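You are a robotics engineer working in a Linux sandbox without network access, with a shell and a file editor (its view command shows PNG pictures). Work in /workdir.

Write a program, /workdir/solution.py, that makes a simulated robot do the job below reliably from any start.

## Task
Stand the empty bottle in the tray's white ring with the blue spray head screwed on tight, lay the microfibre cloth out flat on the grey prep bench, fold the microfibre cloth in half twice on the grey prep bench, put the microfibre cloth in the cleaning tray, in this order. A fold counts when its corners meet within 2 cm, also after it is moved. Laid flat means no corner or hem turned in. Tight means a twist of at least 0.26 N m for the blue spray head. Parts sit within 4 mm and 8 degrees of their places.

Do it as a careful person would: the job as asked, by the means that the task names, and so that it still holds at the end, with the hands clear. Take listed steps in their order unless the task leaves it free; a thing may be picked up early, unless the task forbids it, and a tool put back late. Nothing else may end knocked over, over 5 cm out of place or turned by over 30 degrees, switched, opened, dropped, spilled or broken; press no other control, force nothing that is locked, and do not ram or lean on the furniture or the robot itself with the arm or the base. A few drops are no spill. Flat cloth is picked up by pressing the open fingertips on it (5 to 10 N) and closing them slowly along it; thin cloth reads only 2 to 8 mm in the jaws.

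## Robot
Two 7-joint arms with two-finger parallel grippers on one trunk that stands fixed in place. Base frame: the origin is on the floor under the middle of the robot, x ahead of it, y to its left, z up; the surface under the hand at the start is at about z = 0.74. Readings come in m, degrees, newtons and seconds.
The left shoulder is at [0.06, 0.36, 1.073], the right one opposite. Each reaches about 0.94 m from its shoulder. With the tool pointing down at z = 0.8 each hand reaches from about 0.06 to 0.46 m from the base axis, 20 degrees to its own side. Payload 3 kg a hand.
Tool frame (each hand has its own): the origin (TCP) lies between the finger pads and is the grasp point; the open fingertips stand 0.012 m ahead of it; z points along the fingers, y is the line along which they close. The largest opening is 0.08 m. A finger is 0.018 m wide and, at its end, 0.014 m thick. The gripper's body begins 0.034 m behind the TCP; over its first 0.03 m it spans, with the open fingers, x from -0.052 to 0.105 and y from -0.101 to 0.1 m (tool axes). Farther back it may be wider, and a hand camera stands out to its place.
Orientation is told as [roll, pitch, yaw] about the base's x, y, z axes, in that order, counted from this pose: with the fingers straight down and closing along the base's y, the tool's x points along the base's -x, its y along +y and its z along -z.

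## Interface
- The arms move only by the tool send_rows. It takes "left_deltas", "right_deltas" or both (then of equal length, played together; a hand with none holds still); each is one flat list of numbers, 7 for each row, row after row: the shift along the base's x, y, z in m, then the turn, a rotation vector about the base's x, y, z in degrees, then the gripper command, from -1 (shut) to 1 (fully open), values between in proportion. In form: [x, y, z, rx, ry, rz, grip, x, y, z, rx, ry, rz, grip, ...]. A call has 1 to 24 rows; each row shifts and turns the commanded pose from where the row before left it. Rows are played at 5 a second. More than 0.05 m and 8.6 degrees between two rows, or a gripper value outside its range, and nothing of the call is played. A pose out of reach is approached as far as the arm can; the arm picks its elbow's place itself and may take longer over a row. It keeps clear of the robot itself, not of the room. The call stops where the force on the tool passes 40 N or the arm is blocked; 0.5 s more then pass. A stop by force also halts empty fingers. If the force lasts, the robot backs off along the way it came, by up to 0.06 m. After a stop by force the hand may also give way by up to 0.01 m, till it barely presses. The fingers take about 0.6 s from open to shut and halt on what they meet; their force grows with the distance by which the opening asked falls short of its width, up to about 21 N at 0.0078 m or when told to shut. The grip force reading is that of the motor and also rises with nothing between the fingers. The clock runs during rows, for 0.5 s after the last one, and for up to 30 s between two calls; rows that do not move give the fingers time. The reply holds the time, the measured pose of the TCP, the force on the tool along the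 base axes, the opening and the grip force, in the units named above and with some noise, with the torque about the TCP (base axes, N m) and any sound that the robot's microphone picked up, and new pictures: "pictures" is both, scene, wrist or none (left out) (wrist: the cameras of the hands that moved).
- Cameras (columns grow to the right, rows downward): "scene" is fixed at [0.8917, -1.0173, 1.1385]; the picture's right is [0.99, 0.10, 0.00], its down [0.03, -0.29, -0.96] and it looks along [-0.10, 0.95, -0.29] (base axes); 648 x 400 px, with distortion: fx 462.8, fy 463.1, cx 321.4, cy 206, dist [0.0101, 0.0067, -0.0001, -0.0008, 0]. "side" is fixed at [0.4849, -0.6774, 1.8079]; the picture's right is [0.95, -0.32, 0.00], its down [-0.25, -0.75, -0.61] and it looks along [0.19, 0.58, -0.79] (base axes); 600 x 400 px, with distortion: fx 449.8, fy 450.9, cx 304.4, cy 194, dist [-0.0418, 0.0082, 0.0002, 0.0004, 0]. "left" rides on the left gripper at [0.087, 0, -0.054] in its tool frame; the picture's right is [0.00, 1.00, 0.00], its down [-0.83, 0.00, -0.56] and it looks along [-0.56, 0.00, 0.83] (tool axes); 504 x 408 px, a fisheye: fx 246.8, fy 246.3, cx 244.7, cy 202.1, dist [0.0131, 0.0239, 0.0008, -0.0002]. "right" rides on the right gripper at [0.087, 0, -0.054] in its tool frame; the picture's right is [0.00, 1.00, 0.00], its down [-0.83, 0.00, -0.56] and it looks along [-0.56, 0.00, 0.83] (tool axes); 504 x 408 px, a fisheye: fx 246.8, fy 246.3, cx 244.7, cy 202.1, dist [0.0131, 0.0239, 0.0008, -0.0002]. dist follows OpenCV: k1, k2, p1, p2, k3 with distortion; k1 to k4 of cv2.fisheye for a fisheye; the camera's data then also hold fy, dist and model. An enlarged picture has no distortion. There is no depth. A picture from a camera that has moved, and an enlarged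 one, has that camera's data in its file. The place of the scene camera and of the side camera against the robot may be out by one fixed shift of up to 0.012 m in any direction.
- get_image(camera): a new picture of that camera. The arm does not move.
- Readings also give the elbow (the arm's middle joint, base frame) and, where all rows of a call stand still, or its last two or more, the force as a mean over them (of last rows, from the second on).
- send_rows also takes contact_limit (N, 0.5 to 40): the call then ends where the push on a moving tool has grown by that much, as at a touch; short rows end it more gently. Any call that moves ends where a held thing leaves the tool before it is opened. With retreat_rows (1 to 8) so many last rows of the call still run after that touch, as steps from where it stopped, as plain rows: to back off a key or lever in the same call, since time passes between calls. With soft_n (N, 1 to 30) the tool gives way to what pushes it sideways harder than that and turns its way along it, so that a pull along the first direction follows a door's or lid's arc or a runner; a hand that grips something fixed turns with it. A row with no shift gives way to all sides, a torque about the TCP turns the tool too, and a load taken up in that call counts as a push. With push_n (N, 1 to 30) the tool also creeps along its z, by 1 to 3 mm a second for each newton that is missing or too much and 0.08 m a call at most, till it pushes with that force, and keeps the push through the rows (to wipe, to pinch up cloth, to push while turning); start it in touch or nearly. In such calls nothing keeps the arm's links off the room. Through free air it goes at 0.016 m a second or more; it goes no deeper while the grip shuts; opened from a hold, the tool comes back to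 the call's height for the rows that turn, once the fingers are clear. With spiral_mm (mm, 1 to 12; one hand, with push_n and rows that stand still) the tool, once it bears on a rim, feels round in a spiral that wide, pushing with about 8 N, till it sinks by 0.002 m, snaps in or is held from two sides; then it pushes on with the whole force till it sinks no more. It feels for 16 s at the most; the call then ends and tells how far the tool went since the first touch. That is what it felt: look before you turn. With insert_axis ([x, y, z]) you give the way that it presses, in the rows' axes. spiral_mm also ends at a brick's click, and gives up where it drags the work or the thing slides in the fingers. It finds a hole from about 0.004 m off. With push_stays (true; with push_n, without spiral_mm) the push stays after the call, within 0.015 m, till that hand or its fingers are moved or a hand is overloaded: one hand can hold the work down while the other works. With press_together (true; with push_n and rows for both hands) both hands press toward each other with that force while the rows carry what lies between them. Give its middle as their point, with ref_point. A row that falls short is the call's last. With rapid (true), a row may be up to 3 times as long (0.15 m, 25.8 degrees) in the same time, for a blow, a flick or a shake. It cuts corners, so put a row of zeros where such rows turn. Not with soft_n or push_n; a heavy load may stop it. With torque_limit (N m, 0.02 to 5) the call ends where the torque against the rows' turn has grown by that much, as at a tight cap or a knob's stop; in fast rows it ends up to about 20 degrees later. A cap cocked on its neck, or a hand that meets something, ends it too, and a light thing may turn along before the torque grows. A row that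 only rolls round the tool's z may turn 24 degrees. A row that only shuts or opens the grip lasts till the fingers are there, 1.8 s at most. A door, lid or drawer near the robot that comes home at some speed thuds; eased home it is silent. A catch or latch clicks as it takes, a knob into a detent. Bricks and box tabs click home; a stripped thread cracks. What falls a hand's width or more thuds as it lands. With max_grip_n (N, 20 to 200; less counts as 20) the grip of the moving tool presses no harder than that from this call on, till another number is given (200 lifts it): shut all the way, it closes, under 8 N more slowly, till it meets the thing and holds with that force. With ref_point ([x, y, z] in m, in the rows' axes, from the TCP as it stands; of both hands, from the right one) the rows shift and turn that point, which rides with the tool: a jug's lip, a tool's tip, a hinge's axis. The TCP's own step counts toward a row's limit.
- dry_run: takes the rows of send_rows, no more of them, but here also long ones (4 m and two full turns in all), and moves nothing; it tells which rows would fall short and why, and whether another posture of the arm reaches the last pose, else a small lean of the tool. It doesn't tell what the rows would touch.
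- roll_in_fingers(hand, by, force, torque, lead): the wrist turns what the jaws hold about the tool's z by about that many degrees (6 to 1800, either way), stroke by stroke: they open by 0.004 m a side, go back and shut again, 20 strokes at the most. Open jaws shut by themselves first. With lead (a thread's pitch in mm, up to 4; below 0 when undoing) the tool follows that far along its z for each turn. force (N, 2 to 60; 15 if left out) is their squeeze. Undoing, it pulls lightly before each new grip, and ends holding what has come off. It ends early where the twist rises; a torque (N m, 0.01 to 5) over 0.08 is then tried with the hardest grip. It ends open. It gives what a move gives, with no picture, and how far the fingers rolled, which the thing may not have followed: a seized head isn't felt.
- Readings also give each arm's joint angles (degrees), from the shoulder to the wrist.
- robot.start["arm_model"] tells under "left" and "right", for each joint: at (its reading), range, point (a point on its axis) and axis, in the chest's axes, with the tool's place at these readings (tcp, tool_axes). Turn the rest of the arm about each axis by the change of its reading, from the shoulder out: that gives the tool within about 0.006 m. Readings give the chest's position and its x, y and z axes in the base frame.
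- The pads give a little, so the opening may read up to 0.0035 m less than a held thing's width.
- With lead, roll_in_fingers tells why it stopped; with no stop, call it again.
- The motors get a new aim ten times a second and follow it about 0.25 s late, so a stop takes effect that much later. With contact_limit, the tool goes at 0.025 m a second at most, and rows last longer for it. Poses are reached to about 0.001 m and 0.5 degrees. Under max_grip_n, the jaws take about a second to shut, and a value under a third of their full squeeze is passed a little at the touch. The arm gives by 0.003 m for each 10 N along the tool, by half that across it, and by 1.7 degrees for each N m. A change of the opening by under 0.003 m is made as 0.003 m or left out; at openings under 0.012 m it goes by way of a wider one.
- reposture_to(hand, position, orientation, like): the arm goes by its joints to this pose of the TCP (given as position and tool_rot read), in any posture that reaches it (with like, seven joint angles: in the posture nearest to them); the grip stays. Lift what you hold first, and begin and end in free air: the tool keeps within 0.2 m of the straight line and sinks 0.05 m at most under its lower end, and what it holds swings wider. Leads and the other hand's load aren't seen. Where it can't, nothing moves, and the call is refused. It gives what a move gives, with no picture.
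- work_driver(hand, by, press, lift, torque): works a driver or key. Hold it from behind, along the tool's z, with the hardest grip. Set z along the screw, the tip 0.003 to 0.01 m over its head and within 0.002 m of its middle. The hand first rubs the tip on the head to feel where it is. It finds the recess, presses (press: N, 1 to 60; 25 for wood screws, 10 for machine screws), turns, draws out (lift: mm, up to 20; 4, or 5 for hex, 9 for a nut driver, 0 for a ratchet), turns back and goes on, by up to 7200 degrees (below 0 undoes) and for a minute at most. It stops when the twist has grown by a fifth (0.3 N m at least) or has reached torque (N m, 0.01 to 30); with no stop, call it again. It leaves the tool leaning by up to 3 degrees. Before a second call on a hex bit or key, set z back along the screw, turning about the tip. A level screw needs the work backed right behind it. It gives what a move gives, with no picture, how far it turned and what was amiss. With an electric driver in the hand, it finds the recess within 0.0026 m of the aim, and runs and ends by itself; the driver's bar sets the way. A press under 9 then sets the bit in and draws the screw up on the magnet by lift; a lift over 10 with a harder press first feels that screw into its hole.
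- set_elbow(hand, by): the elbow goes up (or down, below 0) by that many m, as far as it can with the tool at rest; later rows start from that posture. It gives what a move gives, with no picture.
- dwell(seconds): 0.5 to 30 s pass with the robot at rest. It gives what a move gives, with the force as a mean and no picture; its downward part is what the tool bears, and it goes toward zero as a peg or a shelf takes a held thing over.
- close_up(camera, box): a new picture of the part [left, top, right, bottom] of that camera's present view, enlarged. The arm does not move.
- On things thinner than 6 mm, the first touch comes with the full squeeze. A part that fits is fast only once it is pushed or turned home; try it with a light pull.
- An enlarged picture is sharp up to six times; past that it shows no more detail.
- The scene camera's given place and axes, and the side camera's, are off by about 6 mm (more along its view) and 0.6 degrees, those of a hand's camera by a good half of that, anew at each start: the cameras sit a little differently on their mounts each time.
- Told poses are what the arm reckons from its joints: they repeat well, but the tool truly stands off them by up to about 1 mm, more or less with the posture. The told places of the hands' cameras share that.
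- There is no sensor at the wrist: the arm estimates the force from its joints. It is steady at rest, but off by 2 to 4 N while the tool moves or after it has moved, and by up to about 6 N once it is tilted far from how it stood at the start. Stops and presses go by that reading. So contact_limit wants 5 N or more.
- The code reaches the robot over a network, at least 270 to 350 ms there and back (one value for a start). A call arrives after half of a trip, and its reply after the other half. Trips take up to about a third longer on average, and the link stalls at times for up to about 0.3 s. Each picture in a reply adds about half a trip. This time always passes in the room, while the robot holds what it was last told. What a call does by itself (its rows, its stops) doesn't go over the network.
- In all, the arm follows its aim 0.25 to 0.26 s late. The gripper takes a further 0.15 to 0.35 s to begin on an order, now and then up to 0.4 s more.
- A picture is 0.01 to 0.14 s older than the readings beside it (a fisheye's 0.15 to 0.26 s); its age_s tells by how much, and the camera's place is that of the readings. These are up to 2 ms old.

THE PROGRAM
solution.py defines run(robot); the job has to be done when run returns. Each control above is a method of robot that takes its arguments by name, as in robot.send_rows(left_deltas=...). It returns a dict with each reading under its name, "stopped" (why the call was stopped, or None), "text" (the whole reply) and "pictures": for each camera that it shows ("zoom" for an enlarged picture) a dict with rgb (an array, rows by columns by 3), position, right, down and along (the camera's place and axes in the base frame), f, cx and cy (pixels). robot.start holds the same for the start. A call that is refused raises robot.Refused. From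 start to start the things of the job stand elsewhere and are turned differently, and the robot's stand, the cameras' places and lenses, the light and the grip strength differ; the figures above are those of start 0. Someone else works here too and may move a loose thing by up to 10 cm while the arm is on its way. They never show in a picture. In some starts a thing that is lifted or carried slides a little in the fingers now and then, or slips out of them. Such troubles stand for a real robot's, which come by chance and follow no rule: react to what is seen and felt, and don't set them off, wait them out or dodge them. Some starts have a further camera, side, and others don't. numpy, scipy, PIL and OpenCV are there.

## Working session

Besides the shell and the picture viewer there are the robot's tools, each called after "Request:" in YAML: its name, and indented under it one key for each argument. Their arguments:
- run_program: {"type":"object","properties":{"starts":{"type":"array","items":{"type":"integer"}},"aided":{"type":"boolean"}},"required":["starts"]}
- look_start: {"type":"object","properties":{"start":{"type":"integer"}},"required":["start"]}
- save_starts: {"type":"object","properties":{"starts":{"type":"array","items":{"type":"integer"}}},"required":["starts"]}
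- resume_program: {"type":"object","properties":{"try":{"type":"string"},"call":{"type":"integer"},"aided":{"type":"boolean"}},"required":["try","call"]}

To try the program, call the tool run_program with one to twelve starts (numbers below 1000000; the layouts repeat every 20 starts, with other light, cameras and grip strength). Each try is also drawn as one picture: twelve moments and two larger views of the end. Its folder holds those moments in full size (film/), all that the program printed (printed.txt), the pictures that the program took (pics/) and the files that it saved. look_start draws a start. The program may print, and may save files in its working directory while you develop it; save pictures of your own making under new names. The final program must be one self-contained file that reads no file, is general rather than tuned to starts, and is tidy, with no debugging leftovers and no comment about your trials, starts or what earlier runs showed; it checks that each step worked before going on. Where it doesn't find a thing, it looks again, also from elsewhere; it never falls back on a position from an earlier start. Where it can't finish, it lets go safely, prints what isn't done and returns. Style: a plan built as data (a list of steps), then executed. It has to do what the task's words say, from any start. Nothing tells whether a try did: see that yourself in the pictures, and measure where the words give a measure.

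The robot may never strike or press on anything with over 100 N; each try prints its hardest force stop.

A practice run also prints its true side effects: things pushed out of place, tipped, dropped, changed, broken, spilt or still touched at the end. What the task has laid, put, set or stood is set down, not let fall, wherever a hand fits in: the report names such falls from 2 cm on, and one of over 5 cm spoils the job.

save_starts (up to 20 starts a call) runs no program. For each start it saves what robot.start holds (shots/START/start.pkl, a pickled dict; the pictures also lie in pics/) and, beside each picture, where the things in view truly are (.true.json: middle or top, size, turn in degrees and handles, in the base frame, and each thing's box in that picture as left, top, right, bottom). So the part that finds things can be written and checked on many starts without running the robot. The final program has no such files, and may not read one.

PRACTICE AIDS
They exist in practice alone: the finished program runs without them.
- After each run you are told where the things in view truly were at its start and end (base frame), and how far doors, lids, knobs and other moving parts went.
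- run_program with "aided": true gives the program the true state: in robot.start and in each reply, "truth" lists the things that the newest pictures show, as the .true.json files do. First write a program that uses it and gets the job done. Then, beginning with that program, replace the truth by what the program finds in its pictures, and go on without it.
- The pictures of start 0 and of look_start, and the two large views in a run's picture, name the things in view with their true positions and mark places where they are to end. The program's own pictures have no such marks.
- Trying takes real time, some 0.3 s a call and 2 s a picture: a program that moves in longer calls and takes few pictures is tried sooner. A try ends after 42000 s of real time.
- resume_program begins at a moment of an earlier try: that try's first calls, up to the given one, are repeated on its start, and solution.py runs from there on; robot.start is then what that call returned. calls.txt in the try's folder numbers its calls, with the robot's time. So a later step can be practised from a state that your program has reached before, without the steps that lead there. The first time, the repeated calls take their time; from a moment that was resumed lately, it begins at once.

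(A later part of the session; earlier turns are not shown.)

```bash
cd /workdir; cat src/d_bottle.py
```

```text
# ---------------------------------------------------------------- looking round

# Pairs of places from which the left and the right hand look over the bench, with their pitch and yaw.
OUTLOOKS = [(([0.42, 0.36, 1.15], 13, 0), ([0.48, -0.10, 1.15], 6, 0)),
            (([0.55, 0.22, 1.15], 6, -20), ([0.42, -0.28, 1.15], 13, 15)),
            (([0.52, 0.50, 1.13], 6, 0), ([0.56, 0.02, 1.12], 0, 20)),
            (([0.58, 0.34, 1.12], 10, -80), ([0.58, -0.24, 1.12], 0, 10))]


class Job:
    """The robot and what it has found out so far."""

    def __init__(self, robot):
        self.body = Body(robot)
        self.edge = self.tray = self.ring = None
        self.head = self.bottle = self.stand = None
        self.cloth = None
        self.lays_by_hem = self.refolds = 0
        self.flaws = []
        self.carried = {}


def parked(job, hand):
    """Where a hand waits out of the other's way."""
    if hand == 'right':
        return To(np.array([0.43, -0.36, 1.08]), pointing_down(30), OPEN)
    return To(np.array([0.43, job.tray.middle[1] + 0.1 if job.tray else 0.48, 1.08]), pointing_down(-30), OPEN)


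def travel_alone(job, **goals):
    """As `Body.travel`, while a hand that has no goal and carries nothing makes room."""
    for hand in HANDS:
        job.body.raise_elbow(hand)
    job.body.travel(**{hand: goals.get(hand) or parked(job, hand) for hand in HANDS if hand in goals or hand not in job.carried})


def search(job, what, find):
    """Looks over the bench from one pair of places after another until `find` makes something of the pictures."""
    pictures = []
    for outlook in OUTLOOKS:
        job.body.travel(**{hand: To(np.array(place), tool_frame(0, pitch, yaw), OPEN)
                           for hand, (place, pitch, yaw) in zip(HANDS, outlook)})
        pictures = [job.body.picture(camera) for camera in job.body.cameras] + [p for p in pictures if p.fisheye]
        found = find(pictures)
        if all(item is not None for item in found):
            return found
    raise Trouble(f'{what} cannot be found')


def bench_edge_among(pictures):
    found = [edge for picture in pictures if picture.fisheye and (edge := bench_edge_in(picture))]
    return np.median(found) if found else None


def tray_among(pictures):
    return max(filter(None, (tray_in(picture) for picture in pictures if picture.fisheye)), key=lambda tray: tray.score, default=None)


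def see_tray(job):
    """Looks down on the tray, and on the bottle if that stands in it. Returns the picture."""
    for _ in range(3):
        near = job.tray.middle
        travel_alone(job, left=overlooking('left', near - [0.02, 0.03], 0.4, -80))
        picture = job.body.picture('left')
        job.tray = tray_in(picture) or search(job, 'the tray', lambda pictures: [tray_among(pictures)])[0]
        if distance(job.tray.middle, near) < 0.04:
            break
    else:
        raise Trouble('the tray does not stay in its place')
    if bottle := job.body.posts.get('bottle'):
        heads = [place[:2] for place, _ in heads_in(picture, bottle.top - 0.013) if distance(place[:2], job.tray.middle) < 0.17]
        if not heads:
            raise Trouble('the bottle does not stand in the tray')
        job.body.posts['bottle'] = bottle._replace(place=heads[0])
    return picture


def sight(job, hand, what, find, colour, near):
    """Finds a coloured thing near its last place with a hand's camera, and takes its outline from a close-up."""
    wide = job.body.picture(hand)
    found = [(distance(place[:2], near[:2]), place, outline) for place, outline in find(wide)]
    gap, place, outline = min(found, key=lambda item: item[0], default=(1.0, None, None))
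    close = job.body.picture(hand, wide.box_round(outline)) if gap < 0.14 else None
    outlines = blobs(colour(close.rgb), 2000, 11) if close else []
    if not outlines:
        raise Trouble(f'{what} is not where it was')
    return place, Sighting(close, outlines[0])


def sight_head(job, hand, near):
    return sight(job, hand, 'the spray head', lambda picture: heads_in(picture, near[2]), joined_blue, near)


def see_head(job, hand, guess, height_doubt):
    """The pose of the head from one close-up, its lean being that of the guess."""
    place, sighting = sight_head(job, hand, guess)
    pose, left_over = fit_head([sighting], [*place[:2], *guess[2:5]], height_doubt, 0)
    if left_over > 0.003:
        raise Trouble('the spray head does not stand upright')
    return pose


def see_bottle(job, near, foot=BENCH, height_doubt=0.0005, colour=pale_yellow):
    """The place of the upright bottle's foot, from its label as the left hand sees it."""
    middle = foot + (LABEL_LOW + LABEL_HIGH) / 2
    place, sighting = sight(job, 'left', 'the bottle', lambda picture: labels_in(picture, middle, colour), colour, near)
    pose, left_over = fit_pose([sighting], label_misfit, [*place[:2], foot, 0, 0, 0], [0.02, 0.02, height_doubt, 0, 0, 0])
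    if left_over > 0.003:
        raise Trouble('the bottle does not stand upright')
    return pose[:3]


def sight_ring(job, near, within):
    wide = job.body.picture('left')
    middle = ring_in(wide, near, within)
    if middle is None:
        raise Trouble('the ring is not where it was')
    close = job.body.picture('left', wide.box_round(wide.pixels(circle(0.031, RING_TOP) + at(middle, 0))))
    return middle, Sighting(close, ring_rim(close, middle))


def fit_ring(sightings, middle, mount=None):
    pose, left_over = fit_pose(sightings, ring_misfit, [*middle, RING_TOP, 0, 0, 0], [0.02, 0.02, 0.0005, 0, 0, 0], mount)
    if left_over > 0.001:
        raise Trouble('the pictures of the ring disagree')
    return pose[:2]


def find_tray(job):
    """Views of the ring from three sides give both its place and the true seat of the left camera."""
    body = job.body
    job.edge, job.tray = search(job, 'the tray', lambda pictures: (bench_edge_among(pictures), tray_among(pictures)))
    body.shelf = job.edge + SHELF_FROM_EDGE
    middle = ring_in(see_tray(job), job.tray.middle, 0.2)
    if middle is None:
        raise Trouble('the ring is not to be seen')
    sightings = []
    for turn, z in ((-110, 1.02), (0, 0.87), (110, 0.95)):
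        body.travel(left=To(at(middle, z), pointing_down(middle_yaw('left', middle) + turn)))
        middle, sighting = sight_ring(job, middle, 0.14)
        sightings.append(sighting)
    job.ring = fit_ring(sightings, middle, body.mounts['left'])


def find_parts(job):
    """Views of the head from three sides give both its pose and the true seat of the right camera."""
    body = job.body
    heights = (HEAD_IN_STAND,) if job.stand is None else (HEAD_IN_STAND, HEAD_LYING)
    head, bottle = search(job, 'the bottle or its head', lambda pictures: (
        agreed_place(pictures, lambda picture: heads_in(picture, *heights)), agreed_place(pictures, labels_in)))
    job.bottle = bottle[:2]
    if head[2] < STAND_TOP:
        put_head_back(job, head)
        head = job.stand
    on_bottle = distance(head[:2], job.bottle) < 0.04
    head, sightings = at(head, HEAD_ON_NECK if on_bottle else HEAD_IN_STAND), []
    for turn, z in ((-100, 1.04), (100, 0.98), (0, 1.0)):
        travel_alone(job, right=leaning('right', at(head, z), middle_yaw('right', head) + turn))
        place, sighting = sight_head(job, 'right', head)
        head = at(place, head[2])
        sightings.append(sighting)
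    if job.head is None:
        job.head, left_over = fit_head(sightings, [*head, 0, 0], 0.001, 0, body.mounts['right'])
    else:
        job.head, left_over = fit_head(sightings, [*head, 0, 0], 0.008, 10)
    if left_over > 0.001:
        raise Trouble('the pictures of the spray head disagree')
    if not on_bottle:
        note_stand(job)


def note_stand(job):
    job.stand = (job.head[:3] - 0.1 * pose_frame(job.head)[:, 2])[:2]
    job.body.posts['stand'] = Post(job.stand, STAND_RADIUS, STAND_TOP)


# ---------------------------------------------------------------- the bottle

SIDE_GRIP = frame_from(np.array([0.0, -1.0, -0.05]), UP)
SIDE_GRIP_HEIGHT = BENCH + 0.075
BOTTLE_WIDTHS, HEAD_WIDTHS = (0.040, 0.050), (0.016, 0.023)
TUBE_CLEAR = HEAD_ON_NECK + TUBE_LENGTH - 0.02
TUBE_GRIP, TUBE_WIDTHS = 0.054, (0.001, 0.008)
TIGHT, TIGHT_ENOUGH = 0.5, 0.36
# Where a thing is tried next when it comes down on the rim of its seat.
NUDGES = [np.zeros(2)] + [size * way for size in (0.004, 0.008) for way in DIRECTIONS[::9]]


def grip(job, hand, what, widths):
    job.body.move(**{hand: [To(opening=SHUT)]})
    job.carried[hand] = what
    check_grip(job, hand, widths)


def check_grip(job, hand, widths):
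    if not widths[0] < job.body.width(hand) < widths[1]:
        raise Trouble(f'the {hand} hand has no proper hold of the {job.carried[hand]}')


def shift_bottle(job, shift):
    here, lift = job.body.aim('left')[0], 0.008 * UP
    job.body.move(left=[To(here + lift, rows=2), To(here + shift + lift), To(here + shift, rows=3), wait(1)], step=0.02)
    job.bottle = job.bottle + shift[:2]


def hold_bottle(job):
    """The left hand takes the bottle from the side and keeps it on the bench, within the right hand's reach."""
    body = job.body
    body.travel(left=To(at(job.bottle + [0, 0.2], CRUISE), pointing_down(-30), OPEN))
    body.move(left=[To(at(job.bottle + [0, 0.2], 0.93), SIDE_GRIP), wait(1)])
    job.bottle = see_bottle(job, job.bottle)[:2]
    gap = 0.11
    for _ in range(6):
        place = at(job.bottle + [0, gap], SIDE_GRIP_HEIGHT)
        back = max(place[1], body.aim('left')[0][1])
        body.move(left=[To([place[0], back, body.aim('left')[0][2]]), To(place), wait(1)], step=0.03)
        before, job.bottle = job.bottle, see_bottle(job, job.bottle)[:2]
        stayed = distance(before, job.bottle) < 0.008
        if stayed and gap < 0.1:
            break
        gap = 0.06 if stayed else 0.11
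    else:
        raise Trouble('the bottle does not stay in its place')
    body.move(left=[To(at(job.bottle + [0, 0.002], SIDE_GRIP_HEIGHT)), wait(1)], step=0.015)
    grip(job, 'left', 'bottle', BOTTLE_WIDTHS)
    offset = job.bottle - SHOULDER['right']
    shift = np.array([min(np.sqrt(max(0.73 ** 2 - offset[1] ** 2, 0.4 ** 2)) - offset[0], body.shelf - 0.07 - job.bottle[0]), 0, 0])
    if shift[0] < -0.015:
        shift_bottle(job, shift)
        check_grip(job, 'left', BOTTLE_WIDTHS)


def take_head(job, hand):
    """Grips the standing head from above by its flat sides, after a last look from close by."""
    body = job.body

    def grasp(rise, yaw):
        lean = turned([*job.head[3:5], 0])
        return To(job.head[:3] + rise * lean[:, 2], lean @ pointing_down(nearest_turn(job.head[5], yaw, 180)))

    for _ in range(4):
        body.travel(**{hand: grasp(0.05, middle_yaw(hand, job.head))._replace(opening=OPEN)})
        before, job.head = job.head, see_head(job, hand, job.head, 0.003)
        if distance(before[:2], job.head[:2]) < 0.004 and abs(nearest_turn(before[5] - job.head[5], 0)) < 8:
            break
    else:
        raise Trouble('the spray head does not stay in its place')
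    body.move(step=0.014, **{hand: [grasp(0.04, body.yaw(hand))._replace(opening=0.05), grasp(0, body.yaw(hand)), wait(1)]})
    grip(job, hand, 'spray head', HEAD_WIDTHS)


def lower_to_touch(job, hand, place, force):
    """Goes slowly to a place; tells whether something was met on the way."""
    stop = job.body.move(**{hand: To(place)}, step=0.005, contact_limit=force, may_stop=True)
    if stop and 'force' not in stop:
        raise Trouble(stop)
    return bool(stop)


def tube_grasp(job, head):
    """The pose in which the right hand takes the lying head by its dip tube, clear of the stand and the bottle."""
    _, side, axis = pose_frame(head).T
    place, bottle = head[:3] - TUBE_GRIP * axis, Post(job.bottle, LABEL_RADIUS, BENCH + BOTTLE_HEIGHT)

    def wrist_turn(frame):
        return abs(yaw_of('right', place, frame) - middle_yaw('right', place))

    for frame in sorted((frame_from(-side * side[2], way) for way in (axis, -axis)), key=wrist_turn):
        if wrist_turn(frame) < 150 and job.body.clearance(place, frame, bottle) > 0.008:
            return To(place, frame)
    raise Trouble('the spray head lies where the hand cannot take it')


def feed_tube(job, mouth, over, down_to, widths):
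    """From the height `over` the right hand feels the dip tube into an opening, and sinks until it meets something."""
    body = job.body
    for nudge in NUDGES:
        body.move(right=[To(at(body.place('right'), over)), To(at(mouth + nudge, over)), wait(1)], step=0.03)
        check_grip(job, 'right', widths)
        if not lower_to_touch(job, 'right', at(mouth + nudge, over - 0.035), 7):
            lower_to_touch(job, 'right', at(mouth, down_to), 7)
            return


def put_head_back(job, near):
    """Takes the fallen head by its dip tube, turns it upright and lets it down into its stand."""
    body = job.body
    travel_alone(job, right=leaning('right', at(near, CRUISE), middle_yaw('right', near)))
    head = fit_lying_head(*sight_head(job, 'right', near))
    grasp, free = tube_grasp(job, head), To(np.array([0.5, job.stand[1] - 0.1, 1.06]), pointing_down(45))
    level = frame_from([0, 1, 0], UP * (grasp.frame[:, 0] @ pose_frame(head)[:, 2]))

    def go_down(opening):
        body.travel(right=To(grasp.place + 0.04 * UP, grasp.frame, opening))
        body.move(right=[grasp, wait(1)], step=0.01)

    go_down(0.024)
    grip(job, 'right', 'dip tube', TUBE_WIDTHS)
    body.move(right=To(grasp.place + 0.06 * UP), step=0.01)
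    body.travel(right=free)
    body.move(right=To(frame=level))
    feed_tube(job, job.stand, STAND_TOP + TUBE_LENGTH - TUBE_GRIP + 0.012, STAND_TOP + 0.012, TUBE_WIDTHS)
    del job.carried['right']
    place = body.place('right')
    if place[2] > STAND_TOP + 0.02:
        body.move(right=[To(at(place, free.place[2])), free])
        go_down(SHUT)
        raise Trouble('the dip tube does not go into the stand')
    body.move(right=[To(opening=0.016, rows=4), To(place - 0.1 * level[:, 2], step=0.01), To(free.place), free])


def seat_collar(job):
    """Where the collar rests on the neck's rim, feels round until it sinks. The neck's place is corrected by that."""
    body = job.body
    check_grip(job, 'right', HEAD_WIDTHS)
    if body.place('right')[2] > HEAD_ON_NECK + 0.011:
        raise Trouble('the spray head does not come down on the neck')
    if body.place('right')[2] > HEAD_ON_NECK + 0.004:
        body.move(right=wait(2), push_n=8, spiral_mm=5, may_stop=True)
        place = body.place('right')
        if place[2] < HEAD_ON_NECK + 0.004:
            job.bottle = (job.bottle + place[:2]) / 2
        body.move(right=To(at(job.bottle, place[2] + 0.001), rows=2))


def set_head_on_neck(job):
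    """Draws the head out of its stand and feeds its dip tube into the neck. If it is there already, sets it straight."""
    body = job.body
    take_head(job, 'right')
    upright = pointing_down(body.yaw('right'))
    if distance(job.head[:2], job.bottle) > 0.04:
        note_stand(job)
        body.move(step=0.03, right=[To(at(job.stand, job.head[2] + 0.02), upright, step=0.01),
                                    To(at(job.stand, TUBE_CLEAR)), To(at(job.bottle, TUBE_CLEAR))])
        feed_tube(job, job.bottle, TUBE_CLEAR, HEAD_ON_NECK - 0.012, HEAD_WIDTHS)
    elif np.linalg.norm(job.head[3:5]) > 3:
        body.move(right=[To(at(job.bottle, HEAD_ON_NECK + 0.014), upright, rows=6), wait(1)])
        lower_to_touch(job, 'right', at(job.bottle, HEAD_ON_NECK - 0.012), 7)
    seat_collar(job)


def twist(job):
    """The torque between the head and the bottle, as both arms feel it."""
    return (job.body.readings['right_torque'][2] - job.body.readings['left_torque'][2]) / 2


def turn_head(job, by, **options):
    frame = job.body.aim('right')[1]
    return job.body.move(right=[To(frame=turned([0, 0, by * part]) @ frame) for part in (0.5, 1)], turn=15, **options)


def cinch(job, idle_twist):
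    """Turns on in small steps until the twist is well over what is asked, or a grip gives. Returns the greatest."""
    width, greatest = job.body.width('right'), 0.0
    for _ in range(8):
        job.body.move(right=[To(frame=turned([0, 0, -4]) @ job.body.aim('right')[1])])
        greatest = max(greatest, twist(job) - idle_twist)
        if greatest > TIGHT or job.body.width('right') > width + 0.0008:
            break
    return greatest


def grip_half_a_turn_back(job):
    body = job.body
    place = at(job.bottle, np.clip(body.place('right')[2], HEAD_SCREWED, HEAD_ON_NECK))
    body.move(right=[To(opening=0.045, rows=4), To(place + 0.04 * UP, rows=2), wait(2),
                     To(frame=pointing_down(body.yaw('right') + 180)), wait(3), To(place, rows=4), wait(2)], turn=20)
    grip(job, 'right', 'spray head', HEAD_WIDTHS)


def screw_head_tight(job):
    body = job.body
    last_yaw, idle_twists = middle_yaw('right', job.bottle) - 90, []
    for _ in range(9):
        check_grip(job, 'left', BOTTLE_WIDTHS)
        check_grip(job, 'right', HEAD_WIDTHS)
        if body.yaw('right') < last_yaw + 20:
            grip_half_a_turn_back(job)
        stop = turn_head(job, last_yaw - body.yaw('right'), push_n=4, torque_limit=0.3, may_stop=True)
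        if not stop:
            idle_twists.append(twist(job))
        elif 'torque' not in stop:
            raise Trouble(stop)
        elif body.place('right')[2] > HEAD_SCREWED + 0.0045:
            turn_head(job, 40, push_n=4, may_stop=True)
        elif cinch(job, np.mean(idle_twists or [0.0])) > TIGHT_ENOUGH:
            break
    else:
        raise Trouble('the spray head does not come tight')
    yaw = body.yaw('right')
    job.head = np.array([*job.bottle, HEAD_SCREWED, 0, 0, yaw])
    body.move(right=[To(frame=pointing_down(yaw + 3)), To(opening=OPEN, rows=5), To(job.head[:3] + 0.07 * UP)], step=0.03)
    del job.carried['right']
    release_bottle(job)


def release_bottle(job, head_fell=False):
    """Once the right hand has made room, the left one opens, backs away and turns to point down again.

    A fallen head may lean on the bottle, which is therefore taken aside first.
    """
    body = job.body
    body.travel(right=parked(job, 'right'))
    if head_fell:
        shift_bottle(job, np.array([0, max(job.stand[1] + 0.19 - job.bottle[1], 0), 0]))
    place = body.place('left')
    job.carried.pop('left', None)
    body.move(left=[To(opening=OPEN, rows=6), To(place + [0, 0.04, 0], step=0.015), To(place + [0, 0.11, 0]),
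                    To(at(place + [0, 0.15, 0], CRUISE)), To(frame=pointing_down(-45))])


def find_whole_bottle(job):
    """The left hand looks down on the head where the bottle was left, or else where a search shows it."""
    def look(near):
        job.body.travel(left=To(at(near, CRUISE), pointing_down(-30), OPEN))
        job.head = see_head(job, 'left', [*near[:2], HEAD_SCREWED, 0, 0], 0.003)

    job.body.posts.pop('bottle', None)
    try:
        look(job.head)
    except Trouble:
        look(*search(job, 'the bottle', lambda pictures: [
            agreed_place(pictures, lambda picture: heads_in(picture, HEAD_SCREWED))]))


def stand_in_ring(job):
    """The left hand carries the bottle by its head, sights the ring once more and feels the foot into it."""
    body = job.body
    take_head(job, 'left')
    start = body.place('left')
    tall, rise = HEAD_SCREWED - BENCH, TRAY_RIM + 0.012 - BENCH
    body.move(left=[To(start + rise * UP, step=0.01), To(at(job.ring + [0, -0.08], start[2] + rise), pointing_down(0)),
                    wait(2)], step=0.03)
    check_grip(job, 'left', HEAD_WIDTHS)
    middle, sighting = sight_ring(job, job.ring, 0.14)
    job.ring = fit_ring([sighting], middle)
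    foot = see_bottle(job, body.place('left'), body.place('left')[2] - tall, 0.005, yellow)
    righting = np.degrees(np.cross(unit(body.place('left') - foot - LABEL_LOW * UP), UP))
    frame = turned(righting * (np.linalg.norm(righting) > 1.5)) @ body.aim('left')[1]
    tall = body.place('left')[2] - foot[2]
    level, seated = TRAY_RIM + 0.012 + tall, BENCH + 0.004 + tall
    for nudge in NUDGES:
        body.move(left=[To(at(body.place('left'), level)), To(at(job.ring + nudge, level), frame), wait(1)], step=0.02)
        lower_to_touch(job, 'left', at(job.ring + nudge, seated - 0.012), 6)
        check_grip(job, 'left', HEAD_WIDTHS)
        if body.place('left')[2] < seated + 0.01:
            break
    else:
        raise Trouble('the bottle does not go into the ring')
    body.move(left=[To(opening=0.05, rows=5), To(at(body.place('left'), CRUISE), opening=OPEN), wait(1)], step=0.015)
    del job.carried['left']
    job.head = see_head(job, 'left', [*job.ring, HEAD_SCREWED + 0.004, 0, 0], 0.003)
    if distance(job.head[:2], job.ring) > 0.008 or job.head[2] > HEAD_SCREWED + 0.012:
        raise Trouble('the bottle does not stand in the ring')
    body.posts['bottle'] = Post(job.ring, 0.04, job.head[2] + 0.013)
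    see_tray(job)
```

```bash
cd /workdir; sed -n 1,300p src/e_cloth.py
```

```text
# ---------------------------------------------------------------- handling cloth

# How a piece of cloth is pinched: how far inside its edge, how wide the fingers start, the height of the tool,
# the push in newtons, the tilt that lets the outer finger down to the bench beside the edge, and a yaw to prefer.
Pinch = namedtuple('Pinch', 'inset opening height push tilt yaw', defaults=(None,))
# Where it is pinched: a tip of its outline, the offset from there along the edge, and the way out over that edge.
Hold = namedtuple('Hold', 'tip offset outward')
TIP_PINCH = Pinch(0.013, 0.044, 0.757, 6, 3)
DEEP_PINCH = Pinch(0.034, 0.05, 0.757, 7, 0)
HEM_PINCH = Pinch(0.008, 0.04, 0.757, 6, 3)
EDGE_PINCH = Pinch(0.010, 0.03, 0.757, 12, 5, -180)
SPINE_PINCH = Pinch(0.015, 0.06, 0.762, 8, 5)
HEAP_PINCH = Pinch(0.0, 0.06, 0.785, 9, 0)
LOOK_HEIGHT = 0.87
CORNER_INSET = 0.012
# How far from its corners the cloth is held for a fold, by how much the upper layer is laid short and aside, and how
# far it is turned. These offsets allow for the way the layers creep in the second fold and on the way to the tray.
Fold = namedtuple('Fold', 'inset short aside turn rise')
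FIRST_FOLD = Fold(0.026, 0.003, 0.0115, 3.0, 0.127)
SECOND_FOLD = Fold(0.07, -0.005, 0.005, -2.5, 0.102)
CORNERS_MEET, MOST_REFOLDS = 0.018, 6
STOW_HEIGHT, STOW_TILT = 0.805, 30
# Side by side the hands turn their cameras outward and need this much room between them.
ABREAST, LEAST_SPAN = {'left': -90, 'right': 90}, 0.21


def look_down(job, spot, height, yaw_share=1.0):
    """Brings a hand's camera over this spot, the other hand's if the nearer one does not get there. Returns the hand."""
    for hand in HANDS if spot[1] > -0.06 else HANDS[::-1]:
        with suppress(Trouble):
            travel_alone(job, **{hand: overlooking(hand, spot, height, ABREAST[hand] * yaw_share)})
            return hand
    raise Trouble('no hand gets over the cloth')


def see_cloth(job, near, height=0.36):
    """Looks down on the cloth until the whole of it is in view."""
    for yaw_share in (1, 0.25, 1, 0.25):
        job.cloth = cloth_in(job.body.picture(look_down(job, near, height, yaw_share)), near, 0.32)
        if job.cloth and job.cloth.whole:
            return job.cloth
        near, height = (job.cloth or find_cloth(job)).middle, 0.42
    raise Trouble('the cloth cannot be seen as a whole')


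def find_cloth(job):
    def largest(pictures):
        found = [cloth_in(picture, np.array([0.55, 0.1]), np.array([0.4, 0.62])) for picture in pictures if picture.fisheye]
        return [max(filter(None, found), key=lambda cloth: cloth.spread, default=None)]

    return search(job, 'the cloth', largest)[0]


def tray_side(job):
    """The y at which the tray begins."""
    return job.tray.middle[1] - TRAY_HALF @ np.abs(job.tray.along[::-1])


def outside_tray(job, places):
    """How far these places lie outside the tray's rim."""
    along = job.tray.along
    return (np.abs((places - job.tray.middle) @ np.stack([along, leftward(along)], 1)) - TRAY_HALF).max(-1)


def has_room(job, hand, place, outward, pinch):
    """Whether both fingers come down on the bench or on the tray's floor, and within the hand's own part of the bench."""
    fingers = place[:2] + np.outer([-1, 1], outward) * (pinch.opening / 2 + 0.014)
    rim = outside_tray(job, fingers)
    return (place[0] > job.edge + 0.01 and (rim.min() > 0 or rim.max() < -0.025)
            and (hand == 'left' or place[1] < tray_side(job) - 0.075))


def pinch_pose(job, hand, hold, pinch, spare=0.0):
    """The pose in which a hand can pinch there, its fingers closing across the edge; None if there is none.

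    The wrist leans along the edge where the place is far off, or where the other hand holds the cloth close by.
    `spare` is room to keep in hand, for when the place is not yet known well.
    """
    outward = hold.outward
    place = at(hold.tip + hold.offset + outward * (TIPS_AHEAD * np.sin(np.radians(pinch.tilt)) - pinch.inset), pinch.height)
    handy = yaw_closing_along(hand, place, outward) if pinch.yaw is None else nearest_turn(bearing(outward) + 90, pinch.yaw, 180)
    excess, way = beyond_reach(hand, place + WRIST_BEHIND_TOOL * (UP + at(outward, 0) * np.sin(np.radians(pinch.tilt))))
    neighbours = [job.body.place(other)[:2] - place[:2] for other in job.carried
                  if other != hand and distance(job.body.place(other)[:2], place[:2]) < 0.26]
    sideways = leftward(outward) * np.sign(leftward(outward) @ (neighbours + [way])[0] or 1)
    lean = max(np.degrees(excess / WRIST_BEHIND_TOOL / max(0.3, sideways @ way)), 14 * len(neighbours))
    if lean > 21 - 500 * spare or excess < spare - 0.046 or not has_room(job, hand, place, outward, pinch):
        return None
    place[2] += 0.03 * np.sin(np.radians(pinch.tilt)) + 0.008 * np.sin(np.radians(lean))
    for yaw in (handy, handy - 180, handy + 180):
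        frame = turned(at(-leftward(sideways) * lean + leftward(outward) * pinch.tilt, 0)) @ pointing_down(yaw)
        if abs(yaw - middle_yaw(hand, place)) < 150 and job.body.clearance(place, frame) > 0.009 + spare:
            return To(place, frame)
    return None


def pinch_poses(job, holds, pinch):
    poses = {hand: pinch_pose(job, hand, hold, pinch) for hand, hold in holds.items()}
    if not all(poses.values()):
        raise Trouble('the cloth lies where a hand cannot take it')
    return poses


def can_pinch(job, holds, pinch):
    return all(pinch_pose(job, hand, hold, pinch, spare=0.006) for hand, hold in holds.items())


def hover(job, holds, pinch):
    travel_alone(job, **{hand: To(at(pose.place, LOOK_HEIGHT), pose.frame, OPEN)
                         for hand, pose in pinch_poses(job, holds, pinch).items()})


def close_on_cloth(job, holds, pinch):
    """Presses the open fingertips on the cloth and shuts them slowly."""
    body = job.body
    body.move(step=0.03, **{hand: [To(pose.place + 0.07 * UP, pose.frame, pinch.opening), To(pose.place + 0.012 * UP), wait(1),
                                   To(pose.place, rows=3), wait(1)] for hand, pose in pinch_poses(job, holds, pinch).items()})
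    settling, sink = wait(10 if pinch is HEAP_PINCH else 2), 0.002 * UP * (pinch.tilt > 3)
    job.carried.update(dict.fromkeys(holds, 'cloth'))
    if body.move(push_n=pinch.push, may_stop=True,
                 **{hand: [settling, To(body.aim(hand)[0] - sink, opening=SHUT, rows=5, ramp=True), wait(2)] for hand in holds}):
        body.move(**{hand: To(opening=SHUT, rows=4) for hand in holds})


def cloth_round(picture, near, within):
    if not (part := cloth_in(picture, near, within)):
        raise Trouble('the cloth is not where it was')
    return part


def tip_in(picture, near, within=0.075):
    """The tip of the outline that is most like a corner at this place."""
    tips = [tip for tip in cloth_round(picture, near, within + 0.05).tips if distance(tip.place, near) < within]
    if not tips:
        raise Trouble('the cloth is not where it was')
    return min(tips, key=lambda tip: distance(tip.place, near) + max(tip.angle, 100) / 2000).place


def corner_in(picture, hold):
    """The corner of a hold as this picture shows it: by its tip where the hold is close to that, else by its edges."""
    length = np.linalg.norm(hold.offset)
    if length < 0.04:
        return tip_in(picture, hold.tip)
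    return cloth_round(picture, hold.tip + hold.offset / 2, length / 2 + 0.05).corner_of(hold)


def pinch_cloth(job, holds, pinch):
    """Pinches the cloth with one hand or both, after a look from close by. A hand that misses takes more cloth next time.

    Returns the holds as they were found to be.
    """
    body, holds, missing = job.body, dict(holds), list(holds)
    wider = pinch._replace(inset=pinch.inset + 0.005, opening=pinch.opening + 0.006, tilt=max(pinch.tilt, 5))
    for pinch in (pinch, wider, DEEP_PINCH._replace(height=pinch.height, yaw=pinch.yaw)):
        hover(job, {hand: holds[hand] for hand in missing}, pinch)
        for hand in missing:
            holds[hand] = holds[hand]._replace(tip=corner_in(body.picture(hand), holds[hand]))
        close_on_cloth(job, {hand: holds[hand] for hand in missing}, pinch)
        missing = [hand for hand in missing if body.width(hand) < 0.001]
        if not missing:
            return holds
        body.move(may_stop=True, **{hand: To(body.place(hand) + 0.02 * UP) for hand in missing})
    raise Trouble('the cloth does not come between the fingers')


def check_cloth_held(job):
    for hand in job.carried:
        if job.body.width(hand) < 0.001:
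            raise Trouble(f'the {hand} hand has no hold of the cloth')


def release_cloth(job, hands, opening=0.03):
    """Opens the fingers a little, draws them straight back and rises."""
    backs = {hand: job.body.aim(hand)[0] - 0.03 * job.body.aim(hand)[1][:, 2] for hand in hands}
    job.body.move(**{hand: [To(opening=opening, rows=4), To(back), To(back + 0.08 * UP)] for hand, back in backs.items()})
    for hand in hands:
        job.carried.pop(hand, None)


def abreast(x, y, z, span, yaws=ABREAST, splay=0, **details):
    """Waypoints for both hands side by side, a span apart, with the wrists splayed by an angle."""
    return [tilted(leaning(hand, at([x, y] + OWN_SIDE[hand] * span / 2, z), yaws[hand], **details), OWN_SIDE[hand], splay)
            for hand in HANDS]


def move_both(job, pairs, step):
    job.body.move(left=[pair[0] for pair in pairs], right=[pair[1] for pair in pairs], step=step)
    check_cloth_held(job)


def laying_place(job):
    """The middle of the near hem of the cloth laid out between the stand and the tray."""
    y = min(job.stand[1] + 0.275, tray_side(job) - 0.16)
    return np.array([max(job.edge + 0.025, 0.37), y])


# ---------------------------------------------------------------- laying the cloth flat

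def is_flat(cloth):
    return (cloth.depth > CLOTH_LENGTH - 0.011 and cloth.breadth > CLOTH_WIDTH - 0.008 and cloth.spread > 0.95
            and np.linalg.norm(cloth.corners - cloth.box, axis=1).max() < 0.012)


def corner_holds(cloth, far, inset):
    """How both hands take the near or the far hem of the spread cloth, this far from its corners."""
    corners = cloth.corners[2:] if far else cloth.corners[:2]
    across = unit(corners[0] - corners[1])
    outward = leftward(across) * (-1 if far else 1)
    return {hand: Hold(corner, -side * across * inset, outward) for hand, corner, side in zip(HANDS, corners, (1, -1))}


def can_take_abreast(job, holds):
    """Whether both hands can pinch there with their cameras to the outside."""
    return can_pinch(job, holds, TIP_PINCH) and all(abs(yaw_of(hand, *pose[:2]) - ABREAST[hand]) < 50
                                                    for hand, pose in pinch_poses(job, holds, TIP_PINCH).items())


def best_hem(job, cloth):
    """The holds on the short hem whose corners lie most open, if the cloth is spread well enough to have one."""
    if cloth.spread < 0.6 or cloth.depth < cloth.breadth or abs(bearing(cloth.away)) > 40:
        return None
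    choices = []
    for far in (False, True):
        holds = corner_holds(cloth, far, CORNER_INSET)
        tips = [cloth.tip_near(hold.tip, 0.01) for hold in holds.values()]
        span = distance(holds['left'].tip, holds['right'].tip)
        if all(tips) and 0.2 < span < 0.275 and can_take_abreast(job, holds):
            flaw = sum(max(abs(tip.angle - 92) - 12, 0) for tip in tips) + 1000 * max(CLOTH_WIDTH - 0.008 - span, 0)
            choices.append((flaw + 5 * far, far, holds))
    return min(choices)[2] if choices else None


def lay_down(job, span):
    """Lets the cloth hang from two corners of a short hem and draws it out over the bench."""
    x, y = laying_place(job)
    far = x + CLOTH_LENGTH - 0.023
    slack = np.clip(distance(job.body.place('left'), job.body.place('right')), LEAST_SPAN, span)
    move_both(job, [abreast(x - 0.05, y, 1.11, slack), [wait(1)] * 2], step=0.05)
    if job.body.move(contact_limit=8, may_stop=True, **dict(zip(HANDS, abreast(x - 0.05, y, 1.11, span)))):
        span = slack
    move_both(job, [abreast(x - 0.05, y, 1.085, span), abreast(x - 0.01, y, 1.045, span, step=0.03),
                    abreast(far - 0.07, y, 0.81, span), abreast(far, y, 0.768, span, step=0.03)], step=0.04)
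    release_cloth(job, HANDS, 0.025)
    return see_cloth(job, np.array([x + CLOTH_LENGTH / 2, y]))


def lay_by_hem(job, holds):
    body = job.body
    pinch_cloth(job, holds, TIP_PINCH)
    span = np.clip(distance(body.place('left'), body.place('right')) - 0.004, LEAST_SPAN, CLOTH_WIDTH - 0.036)
    x, y = laying_place(job)
    middle = (body.place('left') + body.place('right')) / 2
    inward = np.sign(x + CLOTH_LENGTH / 2 - middle[0])
    move_both(job, [[To(body.place(hand) + [0.02 * inward, 0, 0.05], rows=2) for hand in HANDS],
                    abreast(middle[0] + 0.08 * inward, (middle[1] + y) / 2, 1.0, span)], step=0.05)
    return lay_down(job, span)


def tip_hold(job, hand, tips):
    """How a hand takes the first of these tips that it can get at: along its middle line, or as near to that as there is room."""
    for tip in tips:
        for turn in (0, 20, -20, 40, -40):
            outward = heading(bearing(tip.outward) + turn)
            holds = {hand: Hold(tip.place, (outward - tip.outward) * TIP_PINCH.inset, outward)}
            if can_pinch(job, holds, TIP_PINCH):
                return holds
    return None


def take_tip(job, hand, tips):
    holds = tip_hold(job, hand, tips)
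    if not holds:
        raise Trouble('no corner of the cloth can be taken')
    pinch_cloth(job, holds, TIP_PINCH)


def fetch_cloth(job, cloth):
    """The left hand takes the cloth by its middle and brings it to where the right one can get at it."""
    body = job.body
    inner = sorted(((place + cloth.middle) / 2 for place in cloth.outline[::40]), key=lambda place: distance(place, cloth.middle))
    choices = ({'left': Hold(place, np.zeros(2), heading(angle))} for place in [cloth.middle] + inner for angle in (90, 0, 45, -45))
    for holds in islice((holds for holds in choices if can_pinch(job, holds, HEAP_PINCH)), 8):
        hover(job, holds, HEAP_PINCH)
        close_on_cloth(job, holds, HEAP_PINCH)
        if body.width('left') > 0.001:
            break
        body.move(left=To(body.place('left') + 0.04 * UP), may_stop=True)
    else:
        raise Trouble('the left hand cannot take the cloth')
    here, (x, y), yaw = body.place('left'), laying_place(job), body.yaw('left')
    path = [at(here, 0.9), (here[0], (3 * here[1] + y) / 4, 1.05), (x + 0.06, y, 1.05), (x + 0.06, y - 0.12, 0.79)]
    body.move(left=[leaning('left', np.array(place), yaw) for place in path], step=0.04)
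    release_cloth(job, ['left'], 0.04)
    return see_cloth(job, np.array([x + 0.06, y - 0.03]))


def trail_from_right_hand(job):
    """Hangs the cloth from the right hand and trails it out, which shows the corner farthest from the one held."""
```

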